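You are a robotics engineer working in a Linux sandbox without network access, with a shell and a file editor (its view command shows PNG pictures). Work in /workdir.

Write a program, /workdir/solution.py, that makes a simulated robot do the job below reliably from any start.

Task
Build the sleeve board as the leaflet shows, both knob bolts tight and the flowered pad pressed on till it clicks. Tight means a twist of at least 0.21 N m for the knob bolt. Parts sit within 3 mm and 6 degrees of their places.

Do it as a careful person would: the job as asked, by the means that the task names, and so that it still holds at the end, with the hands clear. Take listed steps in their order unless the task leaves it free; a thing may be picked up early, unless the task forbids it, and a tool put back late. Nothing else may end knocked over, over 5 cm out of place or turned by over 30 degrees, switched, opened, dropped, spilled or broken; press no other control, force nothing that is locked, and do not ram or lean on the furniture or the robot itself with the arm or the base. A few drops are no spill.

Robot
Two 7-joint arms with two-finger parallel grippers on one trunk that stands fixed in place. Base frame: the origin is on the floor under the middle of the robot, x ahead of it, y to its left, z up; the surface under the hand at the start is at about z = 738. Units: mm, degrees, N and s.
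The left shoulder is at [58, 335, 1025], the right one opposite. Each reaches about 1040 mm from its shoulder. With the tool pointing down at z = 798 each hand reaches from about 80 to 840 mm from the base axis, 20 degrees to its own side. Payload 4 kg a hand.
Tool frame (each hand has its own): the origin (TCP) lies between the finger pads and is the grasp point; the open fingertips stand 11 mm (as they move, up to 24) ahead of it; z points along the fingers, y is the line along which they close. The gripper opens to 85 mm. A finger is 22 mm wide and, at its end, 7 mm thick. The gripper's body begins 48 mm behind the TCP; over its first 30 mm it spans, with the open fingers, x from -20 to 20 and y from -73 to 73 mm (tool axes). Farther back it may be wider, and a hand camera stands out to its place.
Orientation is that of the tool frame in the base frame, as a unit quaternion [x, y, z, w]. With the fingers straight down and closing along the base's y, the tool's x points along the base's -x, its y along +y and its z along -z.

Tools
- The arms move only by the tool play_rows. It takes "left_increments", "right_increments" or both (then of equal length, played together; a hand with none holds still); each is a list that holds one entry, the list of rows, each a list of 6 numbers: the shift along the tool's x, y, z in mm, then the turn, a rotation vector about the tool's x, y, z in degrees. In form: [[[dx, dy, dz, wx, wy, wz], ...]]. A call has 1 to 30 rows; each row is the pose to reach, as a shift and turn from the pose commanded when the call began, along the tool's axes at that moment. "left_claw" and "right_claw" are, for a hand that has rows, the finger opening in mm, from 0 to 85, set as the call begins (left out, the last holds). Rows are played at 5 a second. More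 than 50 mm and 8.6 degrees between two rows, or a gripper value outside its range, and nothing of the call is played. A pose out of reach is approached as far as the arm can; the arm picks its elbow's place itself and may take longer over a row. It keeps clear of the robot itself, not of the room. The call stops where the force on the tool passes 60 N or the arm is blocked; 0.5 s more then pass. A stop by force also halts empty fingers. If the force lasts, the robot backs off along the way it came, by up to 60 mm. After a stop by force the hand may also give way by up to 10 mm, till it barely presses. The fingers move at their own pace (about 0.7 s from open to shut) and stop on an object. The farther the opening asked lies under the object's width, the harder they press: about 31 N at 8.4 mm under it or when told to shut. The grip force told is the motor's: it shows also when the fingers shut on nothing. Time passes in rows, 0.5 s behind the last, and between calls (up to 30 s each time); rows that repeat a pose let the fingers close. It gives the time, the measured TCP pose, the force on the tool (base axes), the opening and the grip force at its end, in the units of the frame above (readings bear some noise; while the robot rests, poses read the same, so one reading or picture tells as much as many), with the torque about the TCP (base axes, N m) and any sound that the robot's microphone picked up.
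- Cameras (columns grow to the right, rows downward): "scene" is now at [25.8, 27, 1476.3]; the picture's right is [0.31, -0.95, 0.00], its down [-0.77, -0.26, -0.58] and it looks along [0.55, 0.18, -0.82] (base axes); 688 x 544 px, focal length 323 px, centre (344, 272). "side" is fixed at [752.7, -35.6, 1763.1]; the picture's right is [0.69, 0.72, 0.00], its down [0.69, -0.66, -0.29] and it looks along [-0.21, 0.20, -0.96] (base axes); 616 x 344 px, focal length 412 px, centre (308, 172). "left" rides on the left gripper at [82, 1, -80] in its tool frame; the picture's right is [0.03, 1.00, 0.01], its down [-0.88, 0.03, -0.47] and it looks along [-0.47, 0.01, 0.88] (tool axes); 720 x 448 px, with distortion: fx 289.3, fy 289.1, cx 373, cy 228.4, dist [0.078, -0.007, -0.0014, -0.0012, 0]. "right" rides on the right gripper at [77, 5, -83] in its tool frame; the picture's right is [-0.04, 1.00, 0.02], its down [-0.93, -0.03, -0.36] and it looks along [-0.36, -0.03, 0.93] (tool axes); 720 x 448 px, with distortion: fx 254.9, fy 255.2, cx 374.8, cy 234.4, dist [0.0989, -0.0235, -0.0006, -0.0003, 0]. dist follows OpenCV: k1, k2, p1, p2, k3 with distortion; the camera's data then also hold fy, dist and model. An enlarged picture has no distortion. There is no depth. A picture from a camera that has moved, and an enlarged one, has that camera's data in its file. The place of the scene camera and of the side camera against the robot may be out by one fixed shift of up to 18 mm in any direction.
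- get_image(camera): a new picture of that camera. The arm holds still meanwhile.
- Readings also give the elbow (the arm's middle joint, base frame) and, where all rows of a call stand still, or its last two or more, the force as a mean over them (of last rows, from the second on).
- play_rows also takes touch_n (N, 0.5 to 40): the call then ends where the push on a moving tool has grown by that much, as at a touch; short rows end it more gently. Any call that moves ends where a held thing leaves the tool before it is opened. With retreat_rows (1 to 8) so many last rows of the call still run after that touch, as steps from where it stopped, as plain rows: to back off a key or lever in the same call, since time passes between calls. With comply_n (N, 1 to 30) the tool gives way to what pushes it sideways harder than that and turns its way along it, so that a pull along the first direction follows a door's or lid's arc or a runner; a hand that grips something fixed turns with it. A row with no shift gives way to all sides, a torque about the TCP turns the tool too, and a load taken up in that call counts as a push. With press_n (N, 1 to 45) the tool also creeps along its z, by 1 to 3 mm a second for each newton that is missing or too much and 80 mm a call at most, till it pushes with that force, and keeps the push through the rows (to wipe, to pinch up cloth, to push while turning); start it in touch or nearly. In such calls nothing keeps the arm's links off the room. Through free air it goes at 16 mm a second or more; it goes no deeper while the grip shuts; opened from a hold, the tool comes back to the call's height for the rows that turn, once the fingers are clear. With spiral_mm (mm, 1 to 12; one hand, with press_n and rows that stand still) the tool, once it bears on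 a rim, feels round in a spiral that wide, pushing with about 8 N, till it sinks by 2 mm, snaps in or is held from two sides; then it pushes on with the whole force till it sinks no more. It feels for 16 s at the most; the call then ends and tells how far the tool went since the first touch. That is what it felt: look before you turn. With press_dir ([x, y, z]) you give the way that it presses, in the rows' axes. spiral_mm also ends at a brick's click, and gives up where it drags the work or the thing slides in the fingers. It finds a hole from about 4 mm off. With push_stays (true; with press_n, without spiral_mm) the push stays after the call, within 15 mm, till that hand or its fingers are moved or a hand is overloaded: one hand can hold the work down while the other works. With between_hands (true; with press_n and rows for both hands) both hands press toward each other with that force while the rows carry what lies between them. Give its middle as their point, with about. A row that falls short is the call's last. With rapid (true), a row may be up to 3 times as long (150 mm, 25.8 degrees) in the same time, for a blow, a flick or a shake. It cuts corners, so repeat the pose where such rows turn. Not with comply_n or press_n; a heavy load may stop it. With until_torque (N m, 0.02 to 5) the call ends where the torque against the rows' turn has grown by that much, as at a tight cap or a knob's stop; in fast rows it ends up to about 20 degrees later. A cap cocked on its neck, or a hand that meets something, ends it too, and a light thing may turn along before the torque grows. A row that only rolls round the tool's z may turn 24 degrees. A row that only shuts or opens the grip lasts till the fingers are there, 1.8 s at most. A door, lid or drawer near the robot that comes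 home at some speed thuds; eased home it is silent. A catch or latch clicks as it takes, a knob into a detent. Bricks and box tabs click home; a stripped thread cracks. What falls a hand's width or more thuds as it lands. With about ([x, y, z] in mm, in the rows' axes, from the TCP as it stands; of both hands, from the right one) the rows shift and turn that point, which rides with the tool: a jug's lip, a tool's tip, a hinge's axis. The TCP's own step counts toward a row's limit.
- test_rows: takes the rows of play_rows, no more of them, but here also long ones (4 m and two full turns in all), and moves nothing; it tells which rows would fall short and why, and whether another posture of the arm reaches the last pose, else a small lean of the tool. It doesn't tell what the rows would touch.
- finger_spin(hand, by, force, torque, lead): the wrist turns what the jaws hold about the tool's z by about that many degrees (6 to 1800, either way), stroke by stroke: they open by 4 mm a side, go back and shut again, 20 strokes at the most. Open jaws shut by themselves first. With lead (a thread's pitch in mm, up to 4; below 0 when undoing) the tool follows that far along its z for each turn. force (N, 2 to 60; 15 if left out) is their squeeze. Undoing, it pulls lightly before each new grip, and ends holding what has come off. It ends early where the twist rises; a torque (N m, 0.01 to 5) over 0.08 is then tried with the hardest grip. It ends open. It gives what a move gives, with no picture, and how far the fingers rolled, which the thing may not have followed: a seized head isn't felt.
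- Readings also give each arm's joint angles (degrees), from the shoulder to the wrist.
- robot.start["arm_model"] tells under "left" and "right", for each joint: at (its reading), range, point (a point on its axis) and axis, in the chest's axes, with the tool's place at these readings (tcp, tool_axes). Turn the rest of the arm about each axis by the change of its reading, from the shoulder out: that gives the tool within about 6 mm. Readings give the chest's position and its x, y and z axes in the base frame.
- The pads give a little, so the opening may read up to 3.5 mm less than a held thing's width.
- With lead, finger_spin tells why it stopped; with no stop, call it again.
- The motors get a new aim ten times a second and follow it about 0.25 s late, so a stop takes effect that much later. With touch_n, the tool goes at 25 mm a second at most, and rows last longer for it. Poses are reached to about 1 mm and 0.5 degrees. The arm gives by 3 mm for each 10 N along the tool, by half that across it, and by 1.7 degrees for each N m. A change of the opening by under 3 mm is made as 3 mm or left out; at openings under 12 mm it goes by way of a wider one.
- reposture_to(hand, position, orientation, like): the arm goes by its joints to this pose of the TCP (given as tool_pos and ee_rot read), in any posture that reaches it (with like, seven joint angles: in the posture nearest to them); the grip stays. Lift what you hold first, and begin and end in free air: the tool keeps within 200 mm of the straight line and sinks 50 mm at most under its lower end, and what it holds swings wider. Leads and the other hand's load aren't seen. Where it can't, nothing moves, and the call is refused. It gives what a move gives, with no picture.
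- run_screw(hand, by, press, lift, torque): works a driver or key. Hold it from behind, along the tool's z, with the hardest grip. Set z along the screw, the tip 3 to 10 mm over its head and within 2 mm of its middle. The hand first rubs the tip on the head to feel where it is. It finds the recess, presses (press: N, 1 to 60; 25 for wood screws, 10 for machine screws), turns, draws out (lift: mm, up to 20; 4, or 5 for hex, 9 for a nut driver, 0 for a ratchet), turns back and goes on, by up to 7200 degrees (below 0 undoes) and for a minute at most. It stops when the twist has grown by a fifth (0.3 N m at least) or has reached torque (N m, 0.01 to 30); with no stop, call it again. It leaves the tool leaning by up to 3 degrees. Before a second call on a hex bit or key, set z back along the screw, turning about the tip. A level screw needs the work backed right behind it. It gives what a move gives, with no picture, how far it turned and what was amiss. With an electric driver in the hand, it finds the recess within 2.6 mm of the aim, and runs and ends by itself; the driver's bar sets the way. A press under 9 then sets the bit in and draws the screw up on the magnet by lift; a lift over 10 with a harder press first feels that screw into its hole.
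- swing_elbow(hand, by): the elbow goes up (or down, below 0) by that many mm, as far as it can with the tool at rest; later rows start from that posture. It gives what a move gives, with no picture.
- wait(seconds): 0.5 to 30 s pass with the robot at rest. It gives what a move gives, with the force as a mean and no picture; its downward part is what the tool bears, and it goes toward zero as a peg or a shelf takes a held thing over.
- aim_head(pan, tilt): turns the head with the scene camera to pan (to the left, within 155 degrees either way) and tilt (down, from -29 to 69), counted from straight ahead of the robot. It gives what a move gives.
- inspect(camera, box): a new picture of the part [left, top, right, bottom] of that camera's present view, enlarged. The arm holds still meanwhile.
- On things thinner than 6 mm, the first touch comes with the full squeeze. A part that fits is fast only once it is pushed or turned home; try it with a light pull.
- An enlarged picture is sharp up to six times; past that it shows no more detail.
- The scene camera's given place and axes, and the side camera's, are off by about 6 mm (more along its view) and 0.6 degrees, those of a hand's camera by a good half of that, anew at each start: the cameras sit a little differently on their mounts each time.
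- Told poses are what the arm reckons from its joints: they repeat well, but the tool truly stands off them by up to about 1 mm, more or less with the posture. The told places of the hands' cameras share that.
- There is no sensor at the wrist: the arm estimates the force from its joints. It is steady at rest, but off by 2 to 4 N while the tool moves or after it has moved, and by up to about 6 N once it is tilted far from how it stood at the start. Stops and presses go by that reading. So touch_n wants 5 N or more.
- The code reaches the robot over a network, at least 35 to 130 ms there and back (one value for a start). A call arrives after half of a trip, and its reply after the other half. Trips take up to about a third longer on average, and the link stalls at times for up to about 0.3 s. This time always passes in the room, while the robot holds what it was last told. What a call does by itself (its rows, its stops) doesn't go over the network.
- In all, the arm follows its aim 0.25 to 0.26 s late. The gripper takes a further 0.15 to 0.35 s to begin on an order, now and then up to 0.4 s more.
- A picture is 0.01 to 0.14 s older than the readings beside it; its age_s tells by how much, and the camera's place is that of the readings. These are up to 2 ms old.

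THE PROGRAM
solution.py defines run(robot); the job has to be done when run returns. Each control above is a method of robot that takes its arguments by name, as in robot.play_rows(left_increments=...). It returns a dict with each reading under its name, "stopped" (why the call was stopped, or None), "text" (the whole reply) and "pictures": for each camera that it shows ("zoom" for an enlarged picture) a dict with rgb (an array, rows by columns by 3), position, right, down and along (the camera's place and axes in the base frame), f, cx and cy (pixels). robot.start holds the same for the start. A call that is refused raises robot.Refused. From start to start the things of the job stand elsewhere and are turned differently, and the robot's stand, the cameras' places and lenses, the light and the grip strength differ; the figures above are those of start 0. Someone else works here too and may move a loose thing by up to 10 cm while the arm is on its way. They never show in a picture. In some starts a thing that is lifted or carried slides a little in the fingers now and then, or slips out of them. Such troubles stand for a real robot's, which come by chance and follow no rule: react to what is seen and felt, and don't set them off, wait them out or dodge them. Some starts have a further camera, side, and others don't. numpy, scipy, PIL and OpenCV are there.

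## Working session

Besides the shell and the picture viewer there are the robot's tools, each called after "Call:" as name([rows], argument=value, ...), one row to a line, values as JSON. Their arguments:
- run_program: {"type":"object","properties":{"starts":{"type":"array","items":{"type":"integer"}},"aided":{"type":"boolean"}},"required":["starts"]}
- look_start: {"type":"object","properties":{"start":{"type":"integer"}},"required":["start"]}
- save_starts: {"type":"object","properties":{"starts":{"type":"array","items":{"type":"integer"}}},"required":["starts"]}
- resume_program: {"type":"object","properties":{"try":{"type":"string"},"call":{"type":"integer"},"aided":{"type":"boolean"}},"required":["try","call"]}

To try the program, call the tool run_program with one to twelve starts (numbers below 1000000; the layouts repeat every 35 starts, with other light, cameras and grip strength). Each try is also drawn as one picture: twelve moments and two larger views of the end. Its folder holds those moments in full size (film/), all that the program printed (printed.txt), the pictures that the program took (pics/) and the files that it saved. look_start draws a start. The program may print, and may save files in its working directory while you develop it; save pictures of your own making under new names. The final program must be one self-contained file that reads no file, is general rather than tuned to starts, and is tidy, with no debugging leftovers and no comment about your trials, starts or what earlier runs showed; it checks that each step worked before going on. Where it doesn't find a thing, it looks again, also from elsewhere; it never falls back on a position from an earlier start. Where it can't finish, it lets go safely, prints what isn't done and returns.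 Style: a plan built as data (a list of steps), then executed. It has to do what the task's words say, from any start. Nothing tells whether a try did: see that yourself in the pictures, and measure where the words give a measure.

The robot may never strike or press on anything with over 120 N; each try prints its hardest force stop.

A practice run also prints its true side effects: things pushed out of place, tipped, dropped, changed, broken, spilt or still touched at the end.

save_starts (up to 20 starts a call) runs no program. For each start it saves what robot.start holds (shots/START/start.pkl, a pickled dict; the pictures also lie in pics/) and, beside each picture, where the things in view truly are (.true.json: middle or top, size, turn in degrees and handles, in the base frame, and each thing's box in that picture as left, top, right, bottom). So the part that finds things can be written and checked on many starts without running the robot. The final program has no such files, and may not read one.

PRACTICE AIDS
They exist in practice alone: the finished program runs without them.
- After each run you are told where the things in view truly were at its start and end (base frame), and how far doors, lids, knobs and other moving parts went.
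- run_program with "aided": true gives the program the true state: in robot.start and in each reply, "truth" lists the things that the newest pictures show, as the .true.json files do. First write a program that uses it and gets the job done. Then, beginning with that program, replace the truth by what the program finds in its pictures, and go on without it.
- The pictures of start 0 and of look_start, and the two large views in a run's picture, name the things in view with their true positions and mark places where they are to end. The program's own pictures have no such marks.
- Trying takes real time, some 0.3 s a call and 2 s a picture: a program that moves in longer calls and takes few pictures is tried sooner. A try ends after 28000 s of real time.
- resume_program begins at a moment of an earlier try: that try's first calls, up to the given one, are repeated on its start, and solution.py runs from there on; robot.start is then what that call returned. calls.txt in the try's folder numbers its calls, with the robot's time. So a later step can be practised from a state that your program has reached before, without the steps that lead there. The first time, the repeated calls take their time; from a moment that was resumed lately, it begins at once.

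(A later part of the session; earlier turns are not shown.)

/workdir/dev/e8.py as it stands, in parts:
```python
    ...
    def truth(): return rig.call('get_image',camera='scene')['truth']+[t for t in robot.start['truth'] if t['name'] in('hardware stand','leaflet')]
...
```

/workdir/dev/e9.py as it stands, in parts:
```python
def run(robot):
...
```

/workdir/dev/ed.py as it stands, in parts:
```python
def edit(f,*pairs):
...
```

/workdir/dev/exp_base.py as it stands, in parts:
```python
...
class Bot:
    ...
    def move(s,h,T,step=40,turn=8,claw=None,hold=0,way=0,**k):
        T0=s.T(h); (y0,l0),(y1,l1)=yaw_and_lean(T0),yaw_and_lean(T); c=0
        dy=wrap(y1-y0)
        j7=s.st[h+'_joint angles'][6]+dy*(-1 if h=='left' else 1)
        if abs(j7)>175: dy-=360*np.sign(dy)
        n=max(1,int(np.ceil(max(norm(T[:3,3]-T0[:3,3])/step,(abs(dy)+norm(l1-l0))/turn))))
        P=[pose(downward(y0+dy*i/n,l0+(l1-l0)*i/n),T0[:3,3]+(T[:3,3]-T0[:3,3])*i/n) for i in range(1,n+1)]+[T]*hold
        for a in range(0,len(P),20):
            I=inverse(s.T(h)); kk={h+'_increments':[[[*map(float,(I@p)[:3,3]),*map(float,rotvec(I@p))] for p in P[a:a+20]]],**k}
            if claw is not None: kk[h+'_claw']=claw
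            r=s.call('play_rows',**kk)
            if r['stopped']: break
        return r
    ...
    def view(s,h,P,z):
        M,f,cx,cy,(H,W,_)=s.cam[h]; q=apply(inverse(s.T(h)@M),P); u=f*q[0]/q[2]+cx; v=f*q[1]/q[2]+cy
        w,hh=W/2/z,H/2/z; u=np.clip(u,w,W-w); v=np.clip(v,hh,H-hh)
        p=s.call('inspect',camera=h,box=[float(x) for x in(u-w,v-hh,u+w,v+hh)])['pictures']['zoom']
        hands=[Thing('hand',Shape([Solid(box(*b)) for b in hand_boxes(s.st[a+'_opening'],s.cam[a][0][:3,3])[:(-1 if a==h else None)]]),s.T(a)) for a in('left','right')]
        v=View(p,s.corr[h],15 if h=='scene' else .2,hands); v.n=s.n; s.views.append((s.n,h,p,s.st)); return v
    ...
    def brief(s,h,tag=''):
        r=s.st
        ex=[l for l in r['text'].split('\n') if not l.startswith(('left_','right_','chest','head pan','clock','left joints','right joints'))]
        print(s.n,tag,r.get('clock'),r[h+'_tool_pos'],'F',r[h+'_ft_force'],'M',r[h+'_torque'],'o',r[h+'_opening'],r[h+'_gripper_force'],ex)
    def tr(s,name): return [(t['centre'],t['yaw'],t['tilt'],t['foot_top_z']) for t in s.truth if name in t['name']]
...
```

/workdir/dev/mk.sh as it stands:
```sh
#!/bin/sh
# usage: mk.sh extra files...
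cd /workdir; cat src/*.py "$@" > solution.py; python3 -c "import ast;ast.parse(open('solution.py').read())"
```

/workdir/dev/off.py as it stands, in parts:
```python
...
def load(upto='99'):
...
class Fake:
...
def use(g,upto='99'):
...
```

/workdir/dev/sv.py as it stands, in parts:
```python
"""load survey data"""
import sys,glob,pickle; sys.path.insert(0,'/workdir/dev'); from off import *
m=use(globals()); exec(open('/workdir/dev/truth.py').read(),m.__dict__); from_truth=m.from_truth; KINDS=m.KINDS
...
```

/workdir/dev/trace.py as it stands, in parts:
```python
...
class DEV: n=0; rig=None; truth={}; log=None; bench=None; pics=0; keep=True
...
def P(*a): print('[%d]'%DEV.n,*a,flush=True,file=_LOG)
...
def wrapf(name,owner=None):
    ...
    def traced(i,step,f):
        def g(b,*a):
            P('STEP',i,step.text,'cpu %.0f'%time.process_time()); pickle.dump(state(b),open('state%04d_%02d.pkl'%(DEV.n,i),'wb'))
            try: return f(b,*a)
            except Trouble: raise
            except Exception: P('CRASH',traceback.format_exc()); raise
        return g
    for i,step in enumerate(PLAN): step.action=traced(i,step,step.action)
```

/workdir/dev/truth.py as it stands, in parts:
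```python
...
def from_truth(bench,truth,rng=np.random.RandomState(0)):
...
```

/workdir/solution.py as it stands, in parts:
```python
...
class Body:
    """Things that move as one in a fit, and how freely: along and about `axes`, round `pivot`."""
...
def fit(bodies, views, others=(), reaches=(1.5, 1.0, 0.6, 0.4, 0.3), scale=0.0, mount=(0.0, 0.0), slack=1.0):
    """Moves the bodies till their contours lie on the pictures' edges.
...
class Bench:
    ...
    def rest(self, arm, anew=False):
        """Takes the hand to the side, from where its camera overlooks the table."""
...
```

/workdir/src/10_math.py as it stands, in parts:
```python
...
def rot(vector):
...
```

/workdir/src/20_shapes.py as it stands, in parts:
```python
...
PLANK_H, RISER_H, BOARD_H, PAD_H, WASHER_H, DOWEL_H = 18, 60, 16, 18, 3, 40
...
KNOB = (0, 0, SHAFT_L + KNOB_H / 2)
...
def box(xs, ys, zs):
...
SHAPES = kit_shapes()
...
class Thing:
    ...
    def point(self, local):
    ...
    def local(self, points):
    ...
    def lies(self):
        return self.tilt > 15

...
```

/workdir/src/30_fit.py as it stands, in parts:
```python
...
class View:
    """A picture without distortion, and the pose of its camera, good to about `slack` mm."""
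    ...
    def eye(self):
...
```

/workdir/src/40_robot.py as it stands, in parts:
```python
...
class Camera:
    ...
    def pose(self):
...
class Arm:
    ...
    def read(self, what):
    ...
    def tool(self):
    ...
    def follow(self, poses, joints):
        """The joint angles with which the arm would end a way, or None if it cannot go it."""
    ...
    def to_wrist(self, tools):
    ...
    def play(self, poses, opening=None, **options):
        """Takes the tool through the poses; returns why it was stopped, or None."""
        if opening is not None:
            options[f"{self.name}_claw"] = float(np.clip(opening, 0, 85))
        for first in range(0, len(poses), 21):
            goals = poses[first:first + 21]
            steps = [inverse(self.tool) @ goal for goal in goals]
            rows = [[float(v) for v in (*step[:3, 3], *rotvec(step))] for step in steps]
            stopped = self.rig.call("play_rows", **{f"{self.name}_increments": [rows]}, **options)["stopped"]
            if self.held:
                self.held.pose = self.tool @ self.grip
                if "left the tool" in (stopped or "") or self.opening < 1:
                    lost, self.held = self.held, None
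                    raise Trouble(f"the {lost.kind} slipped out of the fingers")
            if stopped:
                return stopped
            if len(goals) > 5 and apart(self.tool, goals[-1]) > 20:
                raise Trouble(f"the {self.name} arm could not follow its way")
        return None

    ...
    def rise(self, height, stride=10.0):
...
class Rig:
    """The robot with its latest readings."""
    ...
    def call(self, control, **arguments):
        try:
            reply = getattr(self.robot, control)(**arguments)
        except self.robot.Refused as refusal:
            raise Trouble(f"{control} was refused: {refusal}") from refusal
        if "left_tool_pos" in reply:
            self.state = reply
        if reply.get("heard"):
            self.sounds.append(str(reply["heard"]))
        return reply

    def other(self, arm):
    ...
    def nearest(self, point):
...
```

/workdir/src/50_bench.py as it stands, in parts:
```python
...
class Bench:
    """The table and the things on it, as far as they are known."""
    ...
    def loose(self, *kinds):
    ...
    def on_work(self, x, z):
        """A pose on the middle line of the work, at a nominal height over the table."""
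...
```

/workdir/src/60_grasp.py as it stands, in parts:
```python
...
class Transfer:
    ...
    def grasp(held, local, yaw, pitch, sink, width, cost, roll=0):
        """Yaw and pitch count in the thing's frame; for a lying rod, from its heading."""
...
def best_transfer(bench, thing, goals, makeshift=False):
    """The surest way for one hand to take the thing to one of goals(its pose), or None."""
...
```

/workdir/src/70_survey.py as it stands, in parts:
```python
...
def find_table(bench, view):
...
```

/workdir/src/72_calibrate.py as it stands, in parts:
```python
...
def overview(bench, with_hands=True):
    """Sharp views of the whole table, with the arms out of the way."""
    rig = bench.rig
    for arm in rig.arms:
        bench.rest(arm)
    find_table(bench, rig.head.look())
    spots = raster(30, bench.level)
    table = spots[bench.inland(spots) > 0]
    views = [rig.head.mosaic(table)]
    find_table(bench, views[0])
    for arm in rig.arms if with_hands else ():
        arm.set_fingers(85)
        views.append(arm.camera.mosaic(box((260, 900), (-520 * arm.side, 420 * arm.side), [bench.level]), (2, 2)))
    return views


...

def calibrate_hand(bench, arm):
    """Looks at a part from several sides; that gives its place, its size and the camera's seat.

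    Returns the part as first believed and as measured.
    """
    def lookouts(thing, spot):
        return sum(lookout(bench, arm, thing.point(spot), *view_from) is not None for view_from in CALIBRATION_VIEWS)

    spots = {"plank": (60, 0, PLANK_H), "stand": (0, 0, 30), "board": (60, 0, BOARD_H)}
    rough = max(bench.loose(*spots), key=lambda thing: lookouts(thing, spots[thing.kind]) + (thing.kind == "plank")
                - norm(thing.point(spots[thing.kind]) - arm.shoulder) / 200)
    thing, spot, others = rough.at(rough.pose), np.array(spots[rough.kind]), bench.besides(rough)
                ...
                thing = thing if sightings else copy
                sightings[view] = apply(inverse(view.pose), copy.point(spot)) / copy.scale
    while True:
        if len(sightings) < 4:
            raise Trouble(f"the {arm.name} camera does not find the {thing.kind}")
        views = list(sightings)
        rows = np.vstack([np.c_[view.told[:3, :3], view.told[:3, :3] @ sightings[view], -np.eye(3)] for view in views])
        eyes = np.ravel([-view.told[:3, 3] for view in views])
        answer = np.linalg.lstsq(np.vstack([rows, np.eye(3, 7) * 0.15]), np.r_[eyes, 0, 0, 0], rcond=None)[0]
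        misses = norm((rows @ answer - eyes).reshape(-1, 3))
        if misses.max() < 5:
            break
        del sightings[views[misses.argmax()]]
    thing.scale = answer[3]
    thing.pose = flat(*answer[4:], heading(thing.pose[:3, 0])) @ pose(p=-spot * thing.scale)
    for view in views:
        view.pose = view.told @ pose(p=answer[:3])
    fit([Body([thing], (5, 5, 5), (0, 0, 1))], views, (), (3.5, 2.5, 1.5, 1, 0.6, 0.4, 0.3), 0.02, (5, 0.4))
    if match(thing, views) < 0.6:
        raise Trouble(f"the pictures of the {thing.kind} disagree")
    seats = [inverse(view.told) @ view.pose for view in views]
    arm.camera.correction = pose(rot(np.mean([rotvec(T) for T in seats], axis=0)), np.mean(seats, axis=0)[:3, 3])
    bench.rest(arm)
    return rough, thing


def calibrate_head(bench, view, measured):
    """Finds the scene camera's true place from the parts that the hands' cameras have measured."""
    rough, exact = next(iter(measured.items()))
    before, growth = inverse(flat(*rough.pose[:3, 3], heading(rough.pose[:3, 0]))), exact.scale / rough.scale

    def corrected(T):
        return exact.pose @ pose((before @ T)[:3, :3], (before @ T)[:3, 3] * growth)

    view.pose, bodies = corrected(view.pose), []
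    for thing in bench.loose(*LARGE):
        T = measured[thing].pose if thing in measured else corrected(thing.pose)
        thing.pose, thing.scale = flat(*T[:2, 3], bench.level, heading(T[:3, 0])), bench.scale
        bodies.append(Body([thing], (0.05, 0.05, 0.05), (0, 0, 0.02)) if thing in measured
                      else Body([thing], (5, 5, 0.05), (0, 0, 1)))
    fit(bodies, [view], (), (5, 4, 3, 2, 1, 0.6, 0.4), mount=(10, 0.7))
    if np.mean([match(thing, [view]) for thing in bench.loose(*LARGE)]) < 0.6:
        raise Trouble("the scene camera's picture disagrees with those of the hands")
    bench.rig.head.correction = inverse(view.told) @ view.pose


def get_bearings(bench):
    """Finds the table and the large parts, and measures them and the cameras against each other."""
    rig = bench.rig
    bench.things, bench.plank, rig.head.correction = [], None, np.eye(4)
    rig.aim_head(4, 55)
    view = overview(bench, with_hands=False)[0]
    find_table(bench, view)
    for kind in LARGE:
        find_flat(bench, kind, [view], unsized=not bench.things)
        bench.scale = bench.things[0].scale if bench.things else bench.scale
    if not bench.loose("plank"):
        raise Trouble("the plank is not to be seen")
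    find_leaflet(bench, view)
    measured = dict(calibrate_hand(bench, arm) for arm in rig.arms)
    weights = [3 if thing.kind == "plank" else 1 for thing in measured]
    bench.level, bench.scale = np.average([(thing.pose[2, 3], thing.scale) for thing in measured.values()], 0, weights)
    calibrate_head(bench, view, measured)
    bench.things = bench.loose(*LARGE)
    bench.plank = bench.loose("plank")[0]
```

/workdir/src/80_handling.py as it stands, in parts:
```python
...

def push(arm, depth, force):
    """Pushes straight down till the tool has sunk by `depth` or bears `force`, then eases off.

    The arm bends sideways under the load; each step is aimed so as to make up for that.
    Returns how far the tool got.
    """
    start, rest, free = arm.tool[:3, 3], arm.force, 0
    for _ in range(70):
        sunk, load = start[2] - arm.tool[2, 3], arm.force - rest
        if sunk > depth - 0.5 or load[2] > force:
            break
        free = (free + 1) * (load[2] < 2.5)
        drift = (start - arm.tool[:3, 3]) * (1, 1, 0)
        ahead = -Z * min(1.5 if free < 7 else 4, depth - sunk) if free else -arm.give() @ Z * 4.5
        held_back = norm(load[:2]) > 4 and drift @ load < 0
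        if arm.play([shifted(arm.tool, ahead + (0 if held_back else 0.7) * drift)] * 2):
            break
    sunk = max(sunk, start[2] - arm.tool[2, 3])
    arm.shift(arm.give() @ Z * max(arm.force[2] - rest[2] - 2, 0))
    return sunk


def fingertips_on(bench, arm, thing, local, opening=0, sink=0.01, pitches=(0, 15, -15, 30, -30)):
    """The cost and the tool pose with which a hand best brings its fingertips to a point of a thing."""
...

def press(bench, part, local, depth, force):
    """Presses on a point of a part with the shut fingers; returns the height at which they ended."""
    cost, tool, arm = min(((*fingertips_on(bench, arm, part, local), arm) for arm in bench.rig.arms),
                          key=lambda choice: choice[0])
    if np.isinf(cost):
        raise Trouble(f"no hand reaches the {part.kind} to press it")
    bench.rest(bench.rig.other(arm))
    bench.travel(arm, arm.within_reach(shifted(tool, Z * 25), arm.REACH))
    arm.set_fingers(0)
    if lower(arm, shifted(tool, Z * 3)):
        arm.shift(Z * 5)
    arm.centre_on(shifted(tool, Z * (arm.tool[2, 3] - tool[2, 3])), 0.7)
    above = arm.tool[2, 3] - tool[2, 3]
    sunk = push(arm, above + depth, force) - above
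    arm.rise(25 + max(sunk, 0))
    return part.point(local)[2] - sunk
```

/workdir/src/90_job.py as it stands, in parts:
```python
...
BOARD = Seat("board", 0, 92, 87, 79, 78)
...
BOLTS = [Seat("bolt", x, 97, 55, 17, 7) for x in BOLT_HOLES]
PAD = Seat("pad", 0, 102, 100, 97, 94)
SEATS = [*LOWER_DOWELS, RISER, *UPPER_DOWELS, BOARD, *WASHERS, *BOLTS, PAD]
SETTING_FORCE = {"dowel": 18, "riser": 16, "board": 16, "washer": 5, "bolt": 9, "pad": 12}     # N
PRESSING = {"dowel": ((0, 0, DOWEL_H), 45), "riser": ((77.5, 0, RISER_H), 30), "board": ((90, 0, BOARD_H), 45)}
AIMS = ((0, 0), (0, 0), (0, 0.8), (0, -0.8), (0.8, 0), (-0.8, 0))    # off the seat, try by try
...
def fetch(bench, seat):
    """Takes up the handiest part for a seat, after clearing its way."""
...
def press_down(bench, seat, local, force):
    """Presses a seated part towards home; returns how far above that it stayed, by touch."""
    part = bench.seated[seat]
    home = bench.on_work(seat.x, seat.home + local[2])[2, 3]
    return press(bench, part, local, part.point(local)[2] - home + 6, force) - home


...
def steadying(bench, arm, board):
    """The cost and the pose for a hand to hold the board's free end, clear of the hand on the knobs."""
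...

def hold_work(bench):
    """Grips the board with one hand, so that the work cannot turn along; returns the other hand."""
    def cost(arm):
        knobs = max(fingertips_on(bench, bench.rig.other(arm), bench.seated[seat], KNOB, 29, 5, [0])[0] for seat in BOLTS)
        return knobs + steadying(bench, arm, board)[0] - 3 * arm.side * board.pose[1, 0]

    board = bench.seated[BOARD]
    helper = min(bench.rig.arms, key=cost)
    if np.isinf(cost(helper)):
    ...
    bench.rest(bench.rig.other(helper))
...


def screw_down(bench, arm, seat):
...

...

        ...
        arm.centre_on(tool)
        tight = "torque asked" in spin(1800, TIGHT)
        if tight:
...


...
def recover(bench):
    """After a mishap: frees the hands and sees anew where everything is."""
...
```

```bash
cd /workdir && python3 - <<'E'
import sys; sys.path.insert(0,'/workdir/dev'); from ed import edit
edit('src/80_handling.py',
('''def push(arm, depth, force):
    """Pushes straight down till the tool has sunk by `depth` or bears `force`, then eases off.

    The arm''','''def push(arm, depth, force, home=np.inf):
    """Pushes straight down till the tool has sunk by `depth` or bears `force`, then eases off.

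    Beyond `home`, it is enough that the force rises steeply.
    The arm'''),
('''        if sunk > depth - 0.5 or''','''        if sunk > home:
            force = min(force, load[2] + 18)
        if sunk > depth - 0.5 or'''),
('''def press(bench, part, local, depth, force):
    """Presses on a point of a part with the shut fingers; returns the height at which they ended."""''',
'''def press(bench, part, local, home, force):
    """Presses a point of a part down to the height `home`; returns how far above that it stayed."""'''),
(('    above = arm.tool[2, 3] - tool[2, 3]',None),'''    way = arm.tool[2, 3] - tool[2, 3] + part.point(local)[2] - home
    sunk = push(arm, way + 6, force, way)
    arm.rise(22 + sunk)
    return way - sunk
'''))
edit('src/90_job.py',
('''    part = bench.seated[seat]
    home = bench.on_work(seat.x, seat.home + local[2])[2, 3]
    return press(bench, part, local, part.point(local)[2] - home + 6, force) - home''','''    return press(bench, bench.seated[seat], local, bench.on_work(0, seat.home + local[2])[2, 3], force)'''),
('(0, 0, DOWEL_H), 45)','(0, 0, DOWEL_H), 50)'))
E
cat > dev/stats.py <<'E'
import sys; sys.path.insert(0,'/workdir/dev')
from off import *
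import json
m=use(globals()); exec(open('/workdir/dev/truth.py').read())
def pick(b,t,goals,makeshift=False):
    tr=best_transfer(b,t,goals,makeshift)
    if not tr: o.append(t.kind[:3]+':NONE'); return Transfer(None,t,0,0,0)
    o.append(('~' if makeshift else '')+t.kind[:3]+':%s%.1f'%(tr.arm.name[0],tr.cost)) if makeshift or tr.cost>1.5 else 0
    tr.arm.held,tr.arm.grip=t,tr.grasp.grip; return tr
def set_down(b,arm,tool): arm.held.pose=tool@arm.grip; arm.held=None
m.pick,m.set_down=pick,set_down
for n in (map(int,sys.argv[1:]) if sys.argv[1:] else range(35)):
    rig=Rig(Fake(n)); b=Bench(rig)
    from_truth(b,[t for f in glob.glob(f'/workdir/shots/{n}/pics/*.true.json') for t in json.load(open(f))['things']])
    find_table(b,View(rig.robot.start['pictures']['scene'],np.eye(4),1,[]))
    o=[]; t0=time.time()
    for seat in SEATS:
        if seat is PAD:
            bd=b.seated[BOARD]; h=max(rig.arms,key=lambda a:a.side*bd.pose[1,0])
            o.append('hold:%.1f knob:%.1f,%.1f'%(steadying(b,h,bd)[0],*[fingertips_on(b,rig.other(h),b.seated[s],KNOB,29,5,[0])[0] for s in BOLTS]))
        if b.loose(seat.kind):
            tr=fetch(b,seat); t=tr.arm.held if tr.arm else tr.grasp
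            for a in rig.arms: a.held=None
        else: t=Thing(seat.kind,SHAPES[seat.kind],0,b.scale); b.things.append(t); o.append(seat.kind[:2]+'?')
        t.pose=b.on_work(seat.x,seat.home); b.seated[seat]=t
    print(n,' '.join(o),'%.0fs'%(time.time()-t0),flush=True)
E
dev/mk.sh dev/truth.py dev/trace.py; timeout 550 python3 dev/stats.py 2>&1 | tail -40
```

```text
0 hold:0.1 knob:0.2,0.1 3s
1 ~bol:r0.9 hold:0.1 knob:0.2,0.2 10s
2 ~boa:l2.9 was:l2.2 ~bol:r0.9 hold:0.1 knob:0.2,0.2 11s
3 dow:r2.3 ~boa:l3.8 was:r1.6 ~bol:r1.2 hold:0.0 knob:0.2,0.2 7s
4 bol:l1.7 ~bol:r0.5 hold:0.1 knob:0.2,0.2 ~pad:l6.0 23s
5 ~boa:l3.8 was:l2.2 was:r2.1 hold:0.1 knob:0.2,0.2 3s
6 do? ~bol:r1.2 hold:0.1 knob:0.1,0.1 7s
7 ~bol:l0.1 ~bol:r0.5 hold:0.1 knob:0.1,0.1 6s
8 bol:r1.9 ~bol:r0.5 hold:0.1 knob:0.2,0.2 2s
9 hold:0.1 knob:0.1,0.1 2s
10 ~bol:r0.5 ~bol:l1.1 hold:0.1 knob:0.2,0.1 10s
11 ~bol:r1.0 hold:0.1 knob:0.1,0.1 9s
12 bol:r2.0 hold:0.1 knob:0.1,0.1 3s
13 bol:l2.6 ~bol:r0.1 hold:0.1 knob:0.1,0.1 3s
14 ~bol:r0.3 hold:0.1 knob:0.1,0.1 ~pad:l3.4 17s
15 ~bol:r1.0 hold:0.1 knob:0.2,0.2 9s
16 ~bol:r1.3 hold:0.1 knob:0.2,0.2 11s
17 was:l2.2 ~bol:r0.5 hold:0.1 knob:0.2,0.2 3s
18 hold:0.1 knob:0.2,0.2 2s
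19 ~bol:r0.5 hold:0.1 knob:0.2,0.2 4s
20 ris:l2.5 dow:r2.1 ~boa:l3.8 boa:l1.7 was:l2.2 was:l2.3 bol:r1.5 hold:0.2 knob:1.0,0.9 3s
21 ~bol:r0.5 hold:0.0 knob:0.1,0.1 3s
22 ~bol:r0.2 ~bol:l1.4 hold:0.1 knob:0.2,0.1 14s
23 ~bol:r0.5 hold:0.1 knob:0.2,0.2 2s
24 hold:0.1 knob:0.2,0.1 2s
25 hold:0.0 knob:0.1,0.1 2s
26 ~bol:l1.1 ~bol:l0.4 hold:0.1 knob:0.1,0.1 7s
27 ~bol:r0.4 hold:0.1 knob:0.2,0.2 3s
28 do? hold:0.2 knob:0.2,0.2 1s
29 ~boa:l3.5 was:l1.9 hold:0.1 knob:0.2,0.2 2s
30 ~boa:r1.3 hold:0.1 knob:0.2,0.2 5s
31 hold:0.0 knob:0.1,0.1 2s
32 hold:0.1 knob:0.2,0.2 2s
33 do? ~bol:r0.5 hold:0.0 knob:0.1,0.1 2s
34 boa:r2.0 ~bol:r1.2 ~bol:r0.3 hold:0.0 knob:0.2,0.2 9s
```

Call:
run_program(starts=[105,114,106,123])

```text
start 105: the program crashed; ended at 129 s after 72 calls; force stops 0; side effects: none; picture: runs/022_start105/film.png
truly, at the start (base frame, mm): base plank middle [566.0, 159.0, 746.0], turned -67.0 degrees; riser block middle [447.0, 490.0, 767.0], turned -141.0 degrees; tapered board middle [600.0, 473.0, 749.0], turned 112.0 degrees; dowel middle [743.0, -50.0, 757.0], turned -92.0 degrees; dowel middle [364.0, 172.0, 757.0], turned -148.0 degrees; dowel middle [617.0, 87.0, 775.0], turned 103.0 degrees; dowel middle [595.0, -228.0, 757.0], turned -29.0 degrees; washer middle [634.0, -88.0, 781.0], turned 88.0 degrees; washer middle [653.0, -154.0, 781.0], turned -77.0 degrees; flowered pad middle [412.0, 210.0, 746.0], turned 108.0 degrees; knob bolt middle [432.0, 11.0, 747.0], turned -177.0 degrees; knob bolt middle [487.0, -98.0, 747.0], turned 92.0 degrees; hardware stand middle [643.0, -121.0, 761.0], turned -74.0 degrees; leaflet middle [876.0, 276.0, 877.0], turned -79.0 degrees
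truly, at the end (base frame, mm): base plank middle [566.0, 159.0, 746.0], turned -67.0 degrees; riser block middle [447.0, 490.0, 767.0], turned -141.0 degrees; tapered board middle [600.0, 473.0, 749.0], turned 112.0 degrees; dowel middle [743.0, -50.0, 757.0], turned -92.0 degrees; dowel middle [364.0, 172.0, 757.0], turned -148.0 degrees; dowel middle [617.0, 87.0, 775.0], turned 103.0 degrees; dowel middle [595.0, -228.0, 757.0], turned -29.0 degrees; washer middle [634.0, -88.0, 781.0], turned 88.0 degrees; washer middle [653.0, -154.0, 781.0], turned -77.0 degrees; flowered pad middle [412.0, 210.0, 746.0], turned 108.0 degrees; knob bolt middle [432.0, 11.0, 747.0], turned -177.0 degrees; knob bolt middle [487.0, -98.0, 747.0], turned 92.0 degrees; hardware stand middle [643.0, -121.0, 761.0], turned -74.0 degrees; leaflet middle [876.0, 276.0, 877.0], turned -79.0 degrees
Traceback (most recent call last):
  File "solution.py", line 2139, in run
    pending = execute(bench, PLAN)
  File "solution.py", line 2129, in execute
    step.action(bench, *step.seats)
    ~~~~~~~~~~~^^^^^^^^^^^^^^^^^^^^
  File "solution.py", line 2248, in g
    try: return f(b,*a)
                ~^^^^^^
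  File "solution.py", line 1971, in press_in
    bring(bench, seat)
    ~~~~~^^^^^^^^^^^^^
  File "solution.py", line 1942, in bring
    transfer = fetch(bench, seat)
  File "solution.py", line 1909, in fetch
    return pick(bench, thing, goals)
  File "solution.py", line 2181, in <lambda>
    g=lambda *a,**k:w(f,*a,**k)
                    ~^^^^^^^^^^
  File "solution.py", line 2243, in _
    t=f(bench,thing,*a,**k); P('picked',thing.kind,t.arm.name,'cost %.1f lean %.0f open %.1f of %.1f'%(t.cost,norm(yaw_and_lean(t.grasp.tool)[1]),t.arm.opening,t.grasp.width),'F',t.arm.read('gripper_force'),k or ''); return t
  File "solution.py", line 1754, in pick
    examine(bench, thing)
    ~~~~~~~^^^^^^^^^^^^^^
  File "solution.py", line 1646, in examine
    seek_rod(bench, thing, views, (5, 4, 3) * thing.lies + (2.5, 1.8, 1.2, 0.8))
                                  ~~~~~~~~~~^~~~~~~~~~~~
TypeError: can't multiply sequence by non-int of type 'numpy.bool'

start 114: the program crashed; ended at 142 s after 81 calls; force stops 0; side effects: none; picture: runs/022_start114/film.png
truly, at the start (base frame, mm): base plank middle [513.0, 69.0, 745.0], turned -105.0 degrees; riser block middle [453.0, 337.0, 766.0], turned 175.0 degrees; tapered board middle [660.0, 182.0, 748.0], turned -88.0 degrees; dowel middle [590.0, -339.0, 756.0], turned -135.0 degrees; dowel middle [539.0, -15.0, 774.0], turned -31.0 degrees; dowel middle [397.0, 90.0, 774.0], turned 25.0 degrees; dowel middle [385.0, -98.0, 756.0], turned 97.0 degrees; washer middle [480.0, -186.0, 779.0], turned 100.0 degrees; washer middle [470.0, -253.0, 779.0], turned 64.0 degrees; flowered pad middle [402.0, 146.0, 745.0], turned -85.0 degrees; knob bolt middle [608.0, -179.0, 746.0], turned 53.0 degrees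; knob bolt middle [405.0, -376.0, 746.0], turned 29.0 degrees; hardware stand middle [475.0, -219.0, 760.0], turned -99.0 degrees; leaflet middle [864.0, 116.0, 862.0], turned -105.0 degrees
truly, at the end (base frame, mm): base plank middle [513.0, 69.0, 745.0], turned -105.0 degrees; riser block middle [453.0, 337.0, 766.0], turned 175.0 degrees; tapered board middle [660.0, 182.0, 748.0], turned -88.0 degrees; dowel middle [590.0, -339.0, 756.0], turned -135.0 degrees; dowel middle [539.0, -15.0, 774.0], turned -31.0 degrees; dowel middle [397.0, 90.0, 774.0], turned 25.0 degrees; dowel middle [385.0, -98.0, 756.0], turned 97.0 degrees; washer middle [480.0, -186.0, 779.0], turned 100.0 degrees; washer middle [470.0, -253.0, 779.0], turned 64.0 degrees; flowered pad middle [402.0, 146.0, 745.0], turned -85.0 degrees; knob bolt middle [608.0, -179.0, 746.0], turned 53.0 degrees; knob bolt middle [405.0, -376.0, 746.0], turned 29.0 degrees; hardware stand middle [475.0, -219.0, 760.0], turned -99.0 degrees; leaflet middle [864.0, 116.0, 862.0], turned -105.0 degrees
Traceback (most recent call last):
  File "solution.py", line 2139, in run
    pending = execute(bench, PLAN)
  File "solution.py", line 2129, in execute
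    step.action(bench, *step.seats)
    ~~~~~~~~~~~^^^^^^^^^^^^^^^^^^^^
  File "solution.py", line 2248, in g
    try: return f(b,*a)
                ~^^^^^^
  File "solution.py", line 1971, in press_in
    bring(bench, seat)
    ~~~~~^^^^^^^^^^^^^
  File "solution.py", line 1942, in bring
    transfer = fetch(bench, seat)
  File "solution.py", line 1909, in fetch
    return pick(bench, thing, goals)
  File "solution.py", line 2181, in <lambda>
    g=lambda *a,**k:w(f,*a,**k)
                    ~^^^^^^^^^^
  File "solution.py", line 2243, in _
    t=f(bench,thing,*a,**k); P('picked',thing.kind,t.arm.name,'cost %.1f lean %.0f open %.1f of %.1f'%(t.cost,norm(yaw_and_lean(t.grasp.tool)[1]),t.arm.opening,t.grasp.width),'F',t.arm.read('gripper_force'),k or ''); return t
  File "solution.py", line 1754, in pick
    examine(bench, thing)
    ~~~~~~~^^^^^^^^^^^^^^
  File "solution.py", line 1646, in examine
    seek_rod(bench, thing, views, (5, 4, 3) * thing.lies + (2.5, 1.8, 1.2, 0.8))
                                  ~~~~~~~~~~^~~~~~~~~~~~
TypeError: can't multiply sequence by non-int of type 'numpy.bool'

start 106: the program crashed; ended at 137 s after 78 calls; force stops 0; side effects: none; picture: runs/022_start106/film.png
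truly, at the start (base frame, mm): base plank middle [537.0, 208.0, 749.0], turned -94.0 degrees; riser block middle [642.0, 491.0, 769.0], turned 43.0 degrees; tapered board middle [647.0, 184.0, 752.0], turned -94.0 degrees; dowel middle [523.0, 156.0, 777.0], turned 63.0 degrees; dowel middle [688.0, -108.0, 759.0], turned -151.0 degrees; dowel middle [590.0, 32.0, 759.0], turned -94.0 degrees; dowel middle [597.0, -29.0, 759.0], turned -74.0 degrees; washer middle [437.0, -137.0, 782.0], turned 75.0 degrees; washer middle [409.0, -198.0, 782.0], turned -134.0 degrees; flowered pad middle [411.0, 480.0, 749.0], turned -107.0 degrees; knob bolt middle [415.0, -19.0, 750.0], turned 180.0 degrees; knob bolt middle [337.0, 42.0, 749.0], turned 179.0 degrees; hardware stand middle [423.0, -168.0, 763.0], turned -114.0 degrees
truly, at the end (base frame, mm): base plank middle [537.0, 208.0, 749.0], turned -94.0 degrees; riser block middle [642.0, 491.0, 769.0], turned 43.0 degrees; tapered board middle [647.0, 184.0, 752.0], turned -94.0 degrees; dowel middle [523.0, 156.0, 777.0], turned 63.0 degrees; dowel middle [688.0, -108.0, 759.0], turned -151.0 degrees; dowel middle [590.0, 32.0, 759.0], turned -94.0 degrees; dowel middle [597.0, -29.0, 759.0], turned -74.0 degrees; washer middle [437.0, -137.0, 782.0], turned 75.0 degrees; washer middle [409.0, -198.0, 782.0], turned -134.0 degrees; flowered pad middle [411.0, 480.0, 749.0], turned -107.0 degrees; knob bolt middle [415.0, -19.0, 750.0], turned 180.0 degrees; knob bolt middle [337.0, 42.0, 749.0], turned 179.0 degrees; leaflet middle [814.0, 178.0, 864.0], turned -96.0 degrees; hardware stand middle [423.0, -168.0, 763.0], turned -114.0 degrees
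Traceback (most recent call last):
  File "solution.py", line 2139, in run
    pending = execute(bench, PLAN)
  File "solution.py", line 2129, in execute
    step.action(bench, *step.seats)
    ~~~~~~~~~~~^^^^^^^^^^^^^^^^^^^^
  File "solution.py", line 2248, in g
    try: return f(b,*a)
                ~^^^^^^
  File "solution.py", line 1971, in press_in
    bring(bench, seat)
    ~~~~~^^^^^^^^^^^^^
  File "solution.py", line 1942, in bring
    transfer = fetch(bench, seat)
  File "solution.py", line 1909, in fetch
    return pick(bench, thing, goals)
  File "solution.py", line 2181, in <lambda>
    g=lambda *a,**k:w(f,*a,**k)
                    ~^^^^^^^^^^
  File "solution.py", line 2243, in _
    t=f(bench,thing,*a,**k); P('picked',thing.kind,t.arm.name,'cost %.1f lean %.0f open %.1f of %.1f'%(t.cost,norm(yaw_and_lean(t.grasp.tool)[1]),t.arm.opening,t.grasp.width),'F',t.arm.read('gripper_force'),k or ''); return t
  File "solution.py", line 1754, in pick
    examine(bench, thing)
    ~~~~~~~^^^^^^^^^^^^^^
  File "solution.py", line 1646, in examine
    seek_rod(bench, thing, views, (5, 4, 3) * thing.lies + (2.5, 1.8, 1.2, 0.8))
                                  ~~~~~~~~~~^~~~~~~~~~~~
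TypeError: can't multiply sequence by non-int of type 'numpy.bool'

start 123: the program crashed; ended at 153 s after 81 calls; force stops 0; side effects: none; picture: runs/022_start123/film.png
truly, at the start (base frame, mm): base plank middle [554.0, 152.0, 750.0], turned -98.0 degrees; riser block middle [668.0, 439.0, 771.0], turned 94.0 degrees; tapered board middle [688.0, 87.0, 753.0], turned -88.0 degrees; dowel middle [336.0, 76.0, 761.0], turned 130.0 degrees; dowel middle [390.0, -132.0, 761.0], turned 25.0 degrees; dowel middle [358.0, -259.0, 761.0], turned 63.0 degrees; dowel middle [589.0, -191.0, 761.0], turned 156.0 degrees; washer middle [488.0, -159.0, 784.0], turned -102.0 degrees; washer middle [474.0, -227.0, 784.0], turned -107.0 degrees; flowered pad middle [435.0, 215.0, 750.0], turned -106.0 degrees; knob bolt middle [393.0, -189.0, 767.0], turned -154.0 degrees; knob bolt middle [396.0, -21.0, 751.0], turned 159.0 degrees; hardware stand middle [481.0, -193.0, 765.0], turned -102.0 degrees
truly, at the end (base frame, mm): base plank middle [554.0, 152.0, 750.0], turned -98.0 degrees; riser block middle [668.0, 439.0, 771.0], turned 94.0 degrees; tapered board middle [688.0, 87.0, 753.0], turned -88.0 degrees; dowel middle [336.0, 76.0, 761.0], turned 130.0 degrees; dowel middle [390.0, -132.0, 761.0], turned 25.0 degrees; dowel middle [358.0, -259.0, 761.0], turned 63.0 degrees; dowel middle [589.0, -191.0, 761.0], turned 156.0 degrees; washer middle [488.0, -159.0, 784.0], turned -102.0 degrees; washer middle [474.0, -227.0, 784.0], turned -107.0 degrees; flowered pad middle [435.0, 215.0, 750.0], turned -106.0 degrees; knob bolt middle [393.0, -189.0, 767.0], turned -154.0 degrees; knob bolt middle [396.0, -21.0, 751.0], turned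 159.0 degrees; hardware stand middle [481.0, -193.0, 765.0], turned -102.0 degrees
Traceback (most recent call last):
  File "solution.py", line 2139, in run
    pending = execute(bench, PLAN)
  File "solution.py", line 2129, in execute
    step.action(bench, *step.seats)
    ~~~~~~~~~~~^^^^^^^^^^^^^^^^^^^^
  File "solution.py", line 2248, in g
    try: return f(b,*a)
                ~^^^^^^
  File "solution.py", line 1971, in press_in
    bring(bench, seat)
    ~~~~~^^^^^^^^^^^^^
  File "solution.py", line 1942, in bring
    transfer = fetch(bench, seat)
  File "solution.py", line 1909, in fetch
    return pick(bench, thing, goals)
  File "solution.py", line 2181, in <lambda>
    g=lambda *a,**k:w(f,*a,**k)
                    ~^^^^^^^^^^
  File "solution.py", line 2243, in _
    t=f(bench,thing,*a,**k); P('picked',thing.kind,t.arm.name,'cost %.1f lean %.0f open %.1f of %.1f'%(t.cost,norm(yaw_and_lean(t.grasp.tool)[1]),t.arm.opening,t.grasp.width),'F',t.arm.read('gripper_force'),k or ''); return t
  File "solution.py", line 1754, in pick
    examine(bench, thing)
    ~~~~~~~^^^^^^^^^^^^^^
  File "solution.py", line 1646, in examine
    seek_rod(bench, thing, views, (5, 4, 3) * thing.lies + (2.5, 1.8, 1.2, 0.8))
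                                  ~~~~~~~~~~^~~~~~~~~~~~
TypeError: can't multiply sequence by non-int of type 'numpy.bool'
```

```bash
cd /workdir && python3 - <<'E'
import sys; sys.path.insert(0,'/workdir/dev'); from ed import edit
edit('src/20_shapes.py',('return self.tilt > 15','return bool(self.tilt > 15)'))
edit('dev/trace.py',("except Exception: P('CRASH',traceback.format_exc()); raise","except Exception: P('CRASH',traceback.format_exc()); raise"),
("    for i,step in enumerate(PLAN)","""    @wrapf('recover')
    def _(f,b):
        P('RECOVER')
        try: return f(b)
        except Trouble: raise
        except Exception: P('CRASH',traceback.format_exc()); raise
    @wrapf('run')
    def _(f,robot):
        try: f(robot)
        except Exception as e: print('CRASH',repr(e)); P('CRASH',traceback.format_exc())
        P('END cpu %.0f pics %d'%(time.process_time(),DEV.pics))
    for i,step in enumerate(PLAN)"""))
E
cat > dev/smoke.py <<'E'
"""runs all code paths against a blind mock robot"""
import sys,os; sys.path.insert(0,'/workdir/dev'); os.makedirs('/tmp/smoke',exist_ok=True); os.chdir('/tmp/smoke')
from off import *
import json
m=use(globals()); n=int(sys.argv[1]) if sys.argv[1:] else 1
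class Mock(Fake):
    def __init__(s,n):
        Fake.__init__(s,n); s.st={k:v for k,v in s.start.items() if k!='pictures'}; s.st.update(stopped=None,text=''); s.rig=Rig(Fake(n)); s.rig.state=s.st
    def cam(s,c): return s.rig.head if c=='scene' else getattr(s.rig,c).camera
    def get_image(s,camera,box=None):
        c=s.cam(camera); T=c.pose; k=c.size[0]/(box[2]-box[0]) if box else 1; o=box[:2] if box else (0,0)
        return {**s.st,'pictures':{'zoom' if box else camera:dict(rgb=np.full((int(c.size[1]),int(c.size[0]),3),99,np.uint8),position=T[:3,3],right=T[:3,0],down=T[:3,1],along=T[:3,2],f=c.f*k,cx=(c.middle[0]-o[0])*k,cy=(c.middle[1]-o[1])*k)}}
    inspect=get_image
    def put(s,a,T,q):
        s.st={**s.st,a.name+'_tool_pos':T[:3,3],a.name+'_ee_rot':Rotation.from_matrix(T[:3,:3]).as_quat(),a.name+'_joint angles':a.joints if q is None else q,a.name+'_elbow':a.shoulder+a.to_wrist(T)*.55+Z*200}; s.rig.state=s.st
    def play_rows(s,**k):
        json.dumps(k)
        for a in s.rig.arms:
            if a.name+'_increments' in k:
                Ts=[a.tool@pose(rot(r[3:]),r[:3]) for r in k[a.name+'_increments'][0]]; s.put(a,Ts[-1],a.follow(Ts,a.joints))
                c=k.get(a.name+'_claw')
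                if c is not None:
                    f=sys._getframe()
                    while f and c==0:
                        if f.f_code.co_name=='pick': c=f.f_locals['grasp'].width
                        if f.f_code.co_name=='hold_work': c=48
                        f=f.f_back
                    s.st[a.name+'_opening']=c; s.st[a.name+'_gripper_force']=30*(k[a.name+'_claw']==0)
        return {**s.st,'heard':'snap'}
    def reposture_to(s,hand,position,orientation,like): s.put(getattr(s.rig,hand),pose(Rotation.from_quat(orientation).as_matrix(),position),like); return s.st
    def finger_spin(s,**k): return {**s.st,'stopped':'torque asked'}
def setup(b):
    if not b.plank:
        m.from_truth(b,[t for f in glob.glob(f'/workdir/shots/{n}/pics/*.true.json') for t in json.load(open(f))['things']])
        find_table(b,View(b.rig.robot.start['pictures']['scene'],np.eye(4),1,[]))
m.PLAN[0].action=m.PLAN[1].action=m.survey=setup; m.match=lambda *a:0.7
for f in('truth','trace'): exec(compile(open(f'/workdir/dev/{f}.py').read(),f,'exec'),m.__dict__)
m.DEV.keep=False
m.run(Mock(n)); m.recover(m.DEV.bench)
E
time python3 dev/smoke.py 1 2>&1 | tail; grep -A25 CRASH /tmp/smoke/log.txt | head -40; tail -1 /tmp/smoke/log.txt; for n in 105 114 106 123; do grep -E "stock|TROUB" runs/022_start$n/log.txt | sed 's/ y[-0-9.]* t0.[0-9]//g' | cut -c1-700; done
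```

```text
press the first dowel into the plank: the dowel has not gone home
press the first dowel into the plank: the dowel has not gone home
press the first dowel into the plank: the dowel has not gone home
press the first dowel into the plank: the dowel has not gone home
press the first dowel into the plank: the dowel has not gone home
press the first dowel into the plank: the dowel has not gone home
press the first dowel into the plank: the dowel has not gone home
Not done: press the first dowel into the plank; press the second dowel into the plank; set the riser on the dowels; press the first dowel into the riser; press the second dowel into the riser; set the board on the dowels; lay the first washer on its hole; lay the second washer on its hole; put the first knob bolt in; put the second knob bolt in; tighten both knob bolts; press the pad on till it clicks
[194] RECOVER
[68] stock board[600.3 476.2 747.7] riser[445.4 492.1 766. ] stand[ 643.4 -122.1  756.8] pad[410.9 210.7 745.2] leaflet[888.7 281.8 883.6] washer[634.3 -88.4 779.2] washer[ 654.2 -155.7  779.2] dowel[362.1 172.7 756. ] dowel[743.8 -50.9 756. ] dowel[ 594.8 -229.9  756. ] dowel[617.1  87.2 773.9] bolt[430.3  11.1 743.4] y1.6 t80.1 bolt[ 486.  -100.   746.6] y-86.8 t82.5 | lacking [] hints []
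[77] stock board[660.1 182.9 747.9] riser[452.6 337.8 766. ] stand[ 475.7 -219.6  757. ] pad[402.5 146.2 745.2] leaflet[888.3 117.8 883.9] washer[ 480.4 -185.8  779.1] washer[ 470.9 -253.8  779.1] dowel[385.2 -97.5 756.1] dowel[ 590.2 -339.4  756.1] dowel[539.9 -15.6 773.7] dowel[397.4  90.4 773.7] bolt[ 405.2 -377.   746.6] y-152.0 t82.6 bolt[ 608.5 -178.7  746.8] y-125.1 t82.3 | lacking [] hints []
[74] stock board[647.1 184.4 751.2] riser[642.4 491.5 768.8] stand[ 423.6 -167.9  760.1] pad[411.2 480.7 748.6] leaflet[837.9 182.4 887.3] washer[ 437.2 -137.   781.9] washer[ 409.7 -199.1  781.9] dowel[ 688.5 -108.8  759.2] dowel[597.3 -29.2 759.2] dowel[523.6 156.2 776.7] dowel[589.3  31.7 759.2] bolt[414.8 -17.8 748.3] y-1.9 t80.4 bolt[336.7  41.7 749.2] y44.3 t81.2 | lacking [] hints []
[77] stock board[687.9  87.  752.6] riser[667.8 438.6 770.4] stand[ 480.1 -193.4  761.6] pad[434.  214.7 750.3] leaflet[948.5 140.  888.5] washer[ 487.9 -159.9  783.9] washer[ 472.6 -227.6  783.9] dowel[334.7  76.1 760.8] dowel[ 357.  -260.   760.8] dowel[ 388.8 -132.4  760.8] dowel[ 587.9 -191.6  760.8] bolt[395.1 -21.2 748.3] y-21.1 t79.7 bolt[ 392.5 -189.   767.4] y7.7 t62.2 | lacking [] hints []
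real	0m7.159s
user	0m12.249s
sys	0m0.060s
```

```bash
cd /workdir && sed -i 's/^m.DEV.keep=False/m.DEV.keep=False; _push=m.push; m.push=lambda a,d,f,h=np.inf:min(_push(a,d,f,h),h)/' dev/smoke.py && time python3 dev/smoke.py 1 2>&1 | tail -5 | cut -c1-200; grep -A25 CRASH /tmp/smoke/log.txt | head -30; tail -1 /tmp/smoke/log.txt; grep calibrate_hand runs/022*/log.txt | cut -c1-200
```

```text
The sleeve board is built.
[540] RECOVER
runs/022_start105/log.txt:[36]   calibrate_hand plank[565.4 158.9 746.5] y-67.3 t0.0  m0.98 0.88 1.00 1.00 1.00 1.00 1.00 0.99 0.98 s0.9901 z737.6
runs/022_start105/log.txt:[46]   calibrate_hand plank[564.4 158.9 745. ] y-67.4 t0.0  m1.00 0.98 1.00 1.00 1.00 s0.9953 z736.1
runs/022_start106/log.txt:[34]   calibrate_hand plank[537.3 207.7 748.6] y-94.3 t0.0  m0.98 0.88 1.00 0.99 0.97 1.00 0.99 1.00 0.99 s0.9687 z739.9
runs/022_start106/log.txt:[52]   calibrate_hand stand[ 424.  -167.4  759.9] y-114.4 t0.0  m0.87 0.88 0.86 0.86 0.86 0.87 0.86 0.87 0.87 s0.9681 z739.6
runs/022_start114/log.txt:[37]   calibrate_hand plank[513.4  68.9 745.3] y-104.9 t0.0  m0.94 0.84 1.00 0.99 0.84 0.99 0.95 1.00 0.89 s0.9820 z736.5
runs/022_start114/log.txt:[55]   calibrate_hand stand[ 475.2 -219.4  756.7] y-98.5 t0.0  m0.88 0.90 0.89 0.90 0.81 0.85 0.90 0.88 0.88 s0.9771 z736.2
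runs/022_start123/log.txt:[37]   calibrate_hand plank[553.1 151.9 749.9] y-98.3 t0.0  m0.97 0.93 1.00 0.99 0.95 0.99 0.93 1.00 0.99 s0.9892 z741.0
runs/022_start123/log.txt:[55]   calibrate_hand stand[ 479.8 -192.4  761.9] y-102.2 t0.0  m0.80 0.86 0.83 0.72 0.76 0.85 0.81 0.79 s0.9874 z741.1
real	0m54.806s
user	1m34.653s
sys	0m0.148s
```

```bash
cd /workdir && python3 - <<'E'
import sys; sys.path.insert(0,'/workdir/dev'); from ed import edit
edit('src/72_calibrate.py',
('''def calibrate_hand(bench, arm):
    """Looks at a part from several sides; that gives its place, its size and the camera's seat.

    Returns''','''def calibrate_hand(bench, arm, sized):
    """Looks at a part from several sides; that gives its place and the camera's seat, and also
    the kit's scale and the table's height, unless they are known (`sized`).

    Returns'''),
('''        answer = np.linalg.lstsq(np.vstack([rows, np.eye(3, 7) * 0.15]), np.r_[eyes, 0, 0, 0], rcond=None)[0]
''','''        trust = np.array([0.15, 0.15, 0.15, 2000 * sized, 0, 0, 3 * sized])
        expected = 0, 0, 0, bench.scale, 0, 0, bench.level + spot[2] * bench.scale
        answer = np.linalg.lstsq(np.vstack([rows, np.diag(trust)]), np.r_[eyes, trust * expected], rcond=None)[0]
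'''),
('''    fit([Body([thing], (5, 5, 5), (0, 0, 1))], views, (), (3.5, 2.5, 1.5, 1, 0.6, 0.4, 0.3), 0.02, (5, 0.4))
''','''    fit([Body([thing], (5, 5, 0.2 if sized else 5), (0, 0, 1))], views, (), (3.5, 2.5, 1.5, 1, 0.6, 0.4, 0.3),
        scale=0.0005 if sized else 0.02, mount=(5, 0.4))
'''),
('''    bench.rest(arm)
    return rough, thing''','''    if not sized:
        bench.level, bench.scale = thing.pose[2, 3], thing.scale
    bench.rest(arm)
    return rough, thing'''),
(('    measured = dict(calibrate_hand','    calibrate_head(bench, view, measured)'),'''    first, measured = rig.nearest(bench.loose("plank")[0].point(X * 60)), {}
    for arm in (first, rig.other(first)):
        measured.setdefault(*calibrate_hand(bench, arm, sized=bool(measured)))
'''))
E
dev/mk.sh dev/truth.py dev/trace.py; python3 -m pyflakes solution.py 2>&1 | head -3
```

```text
python3.13: No module named pyflakes
```

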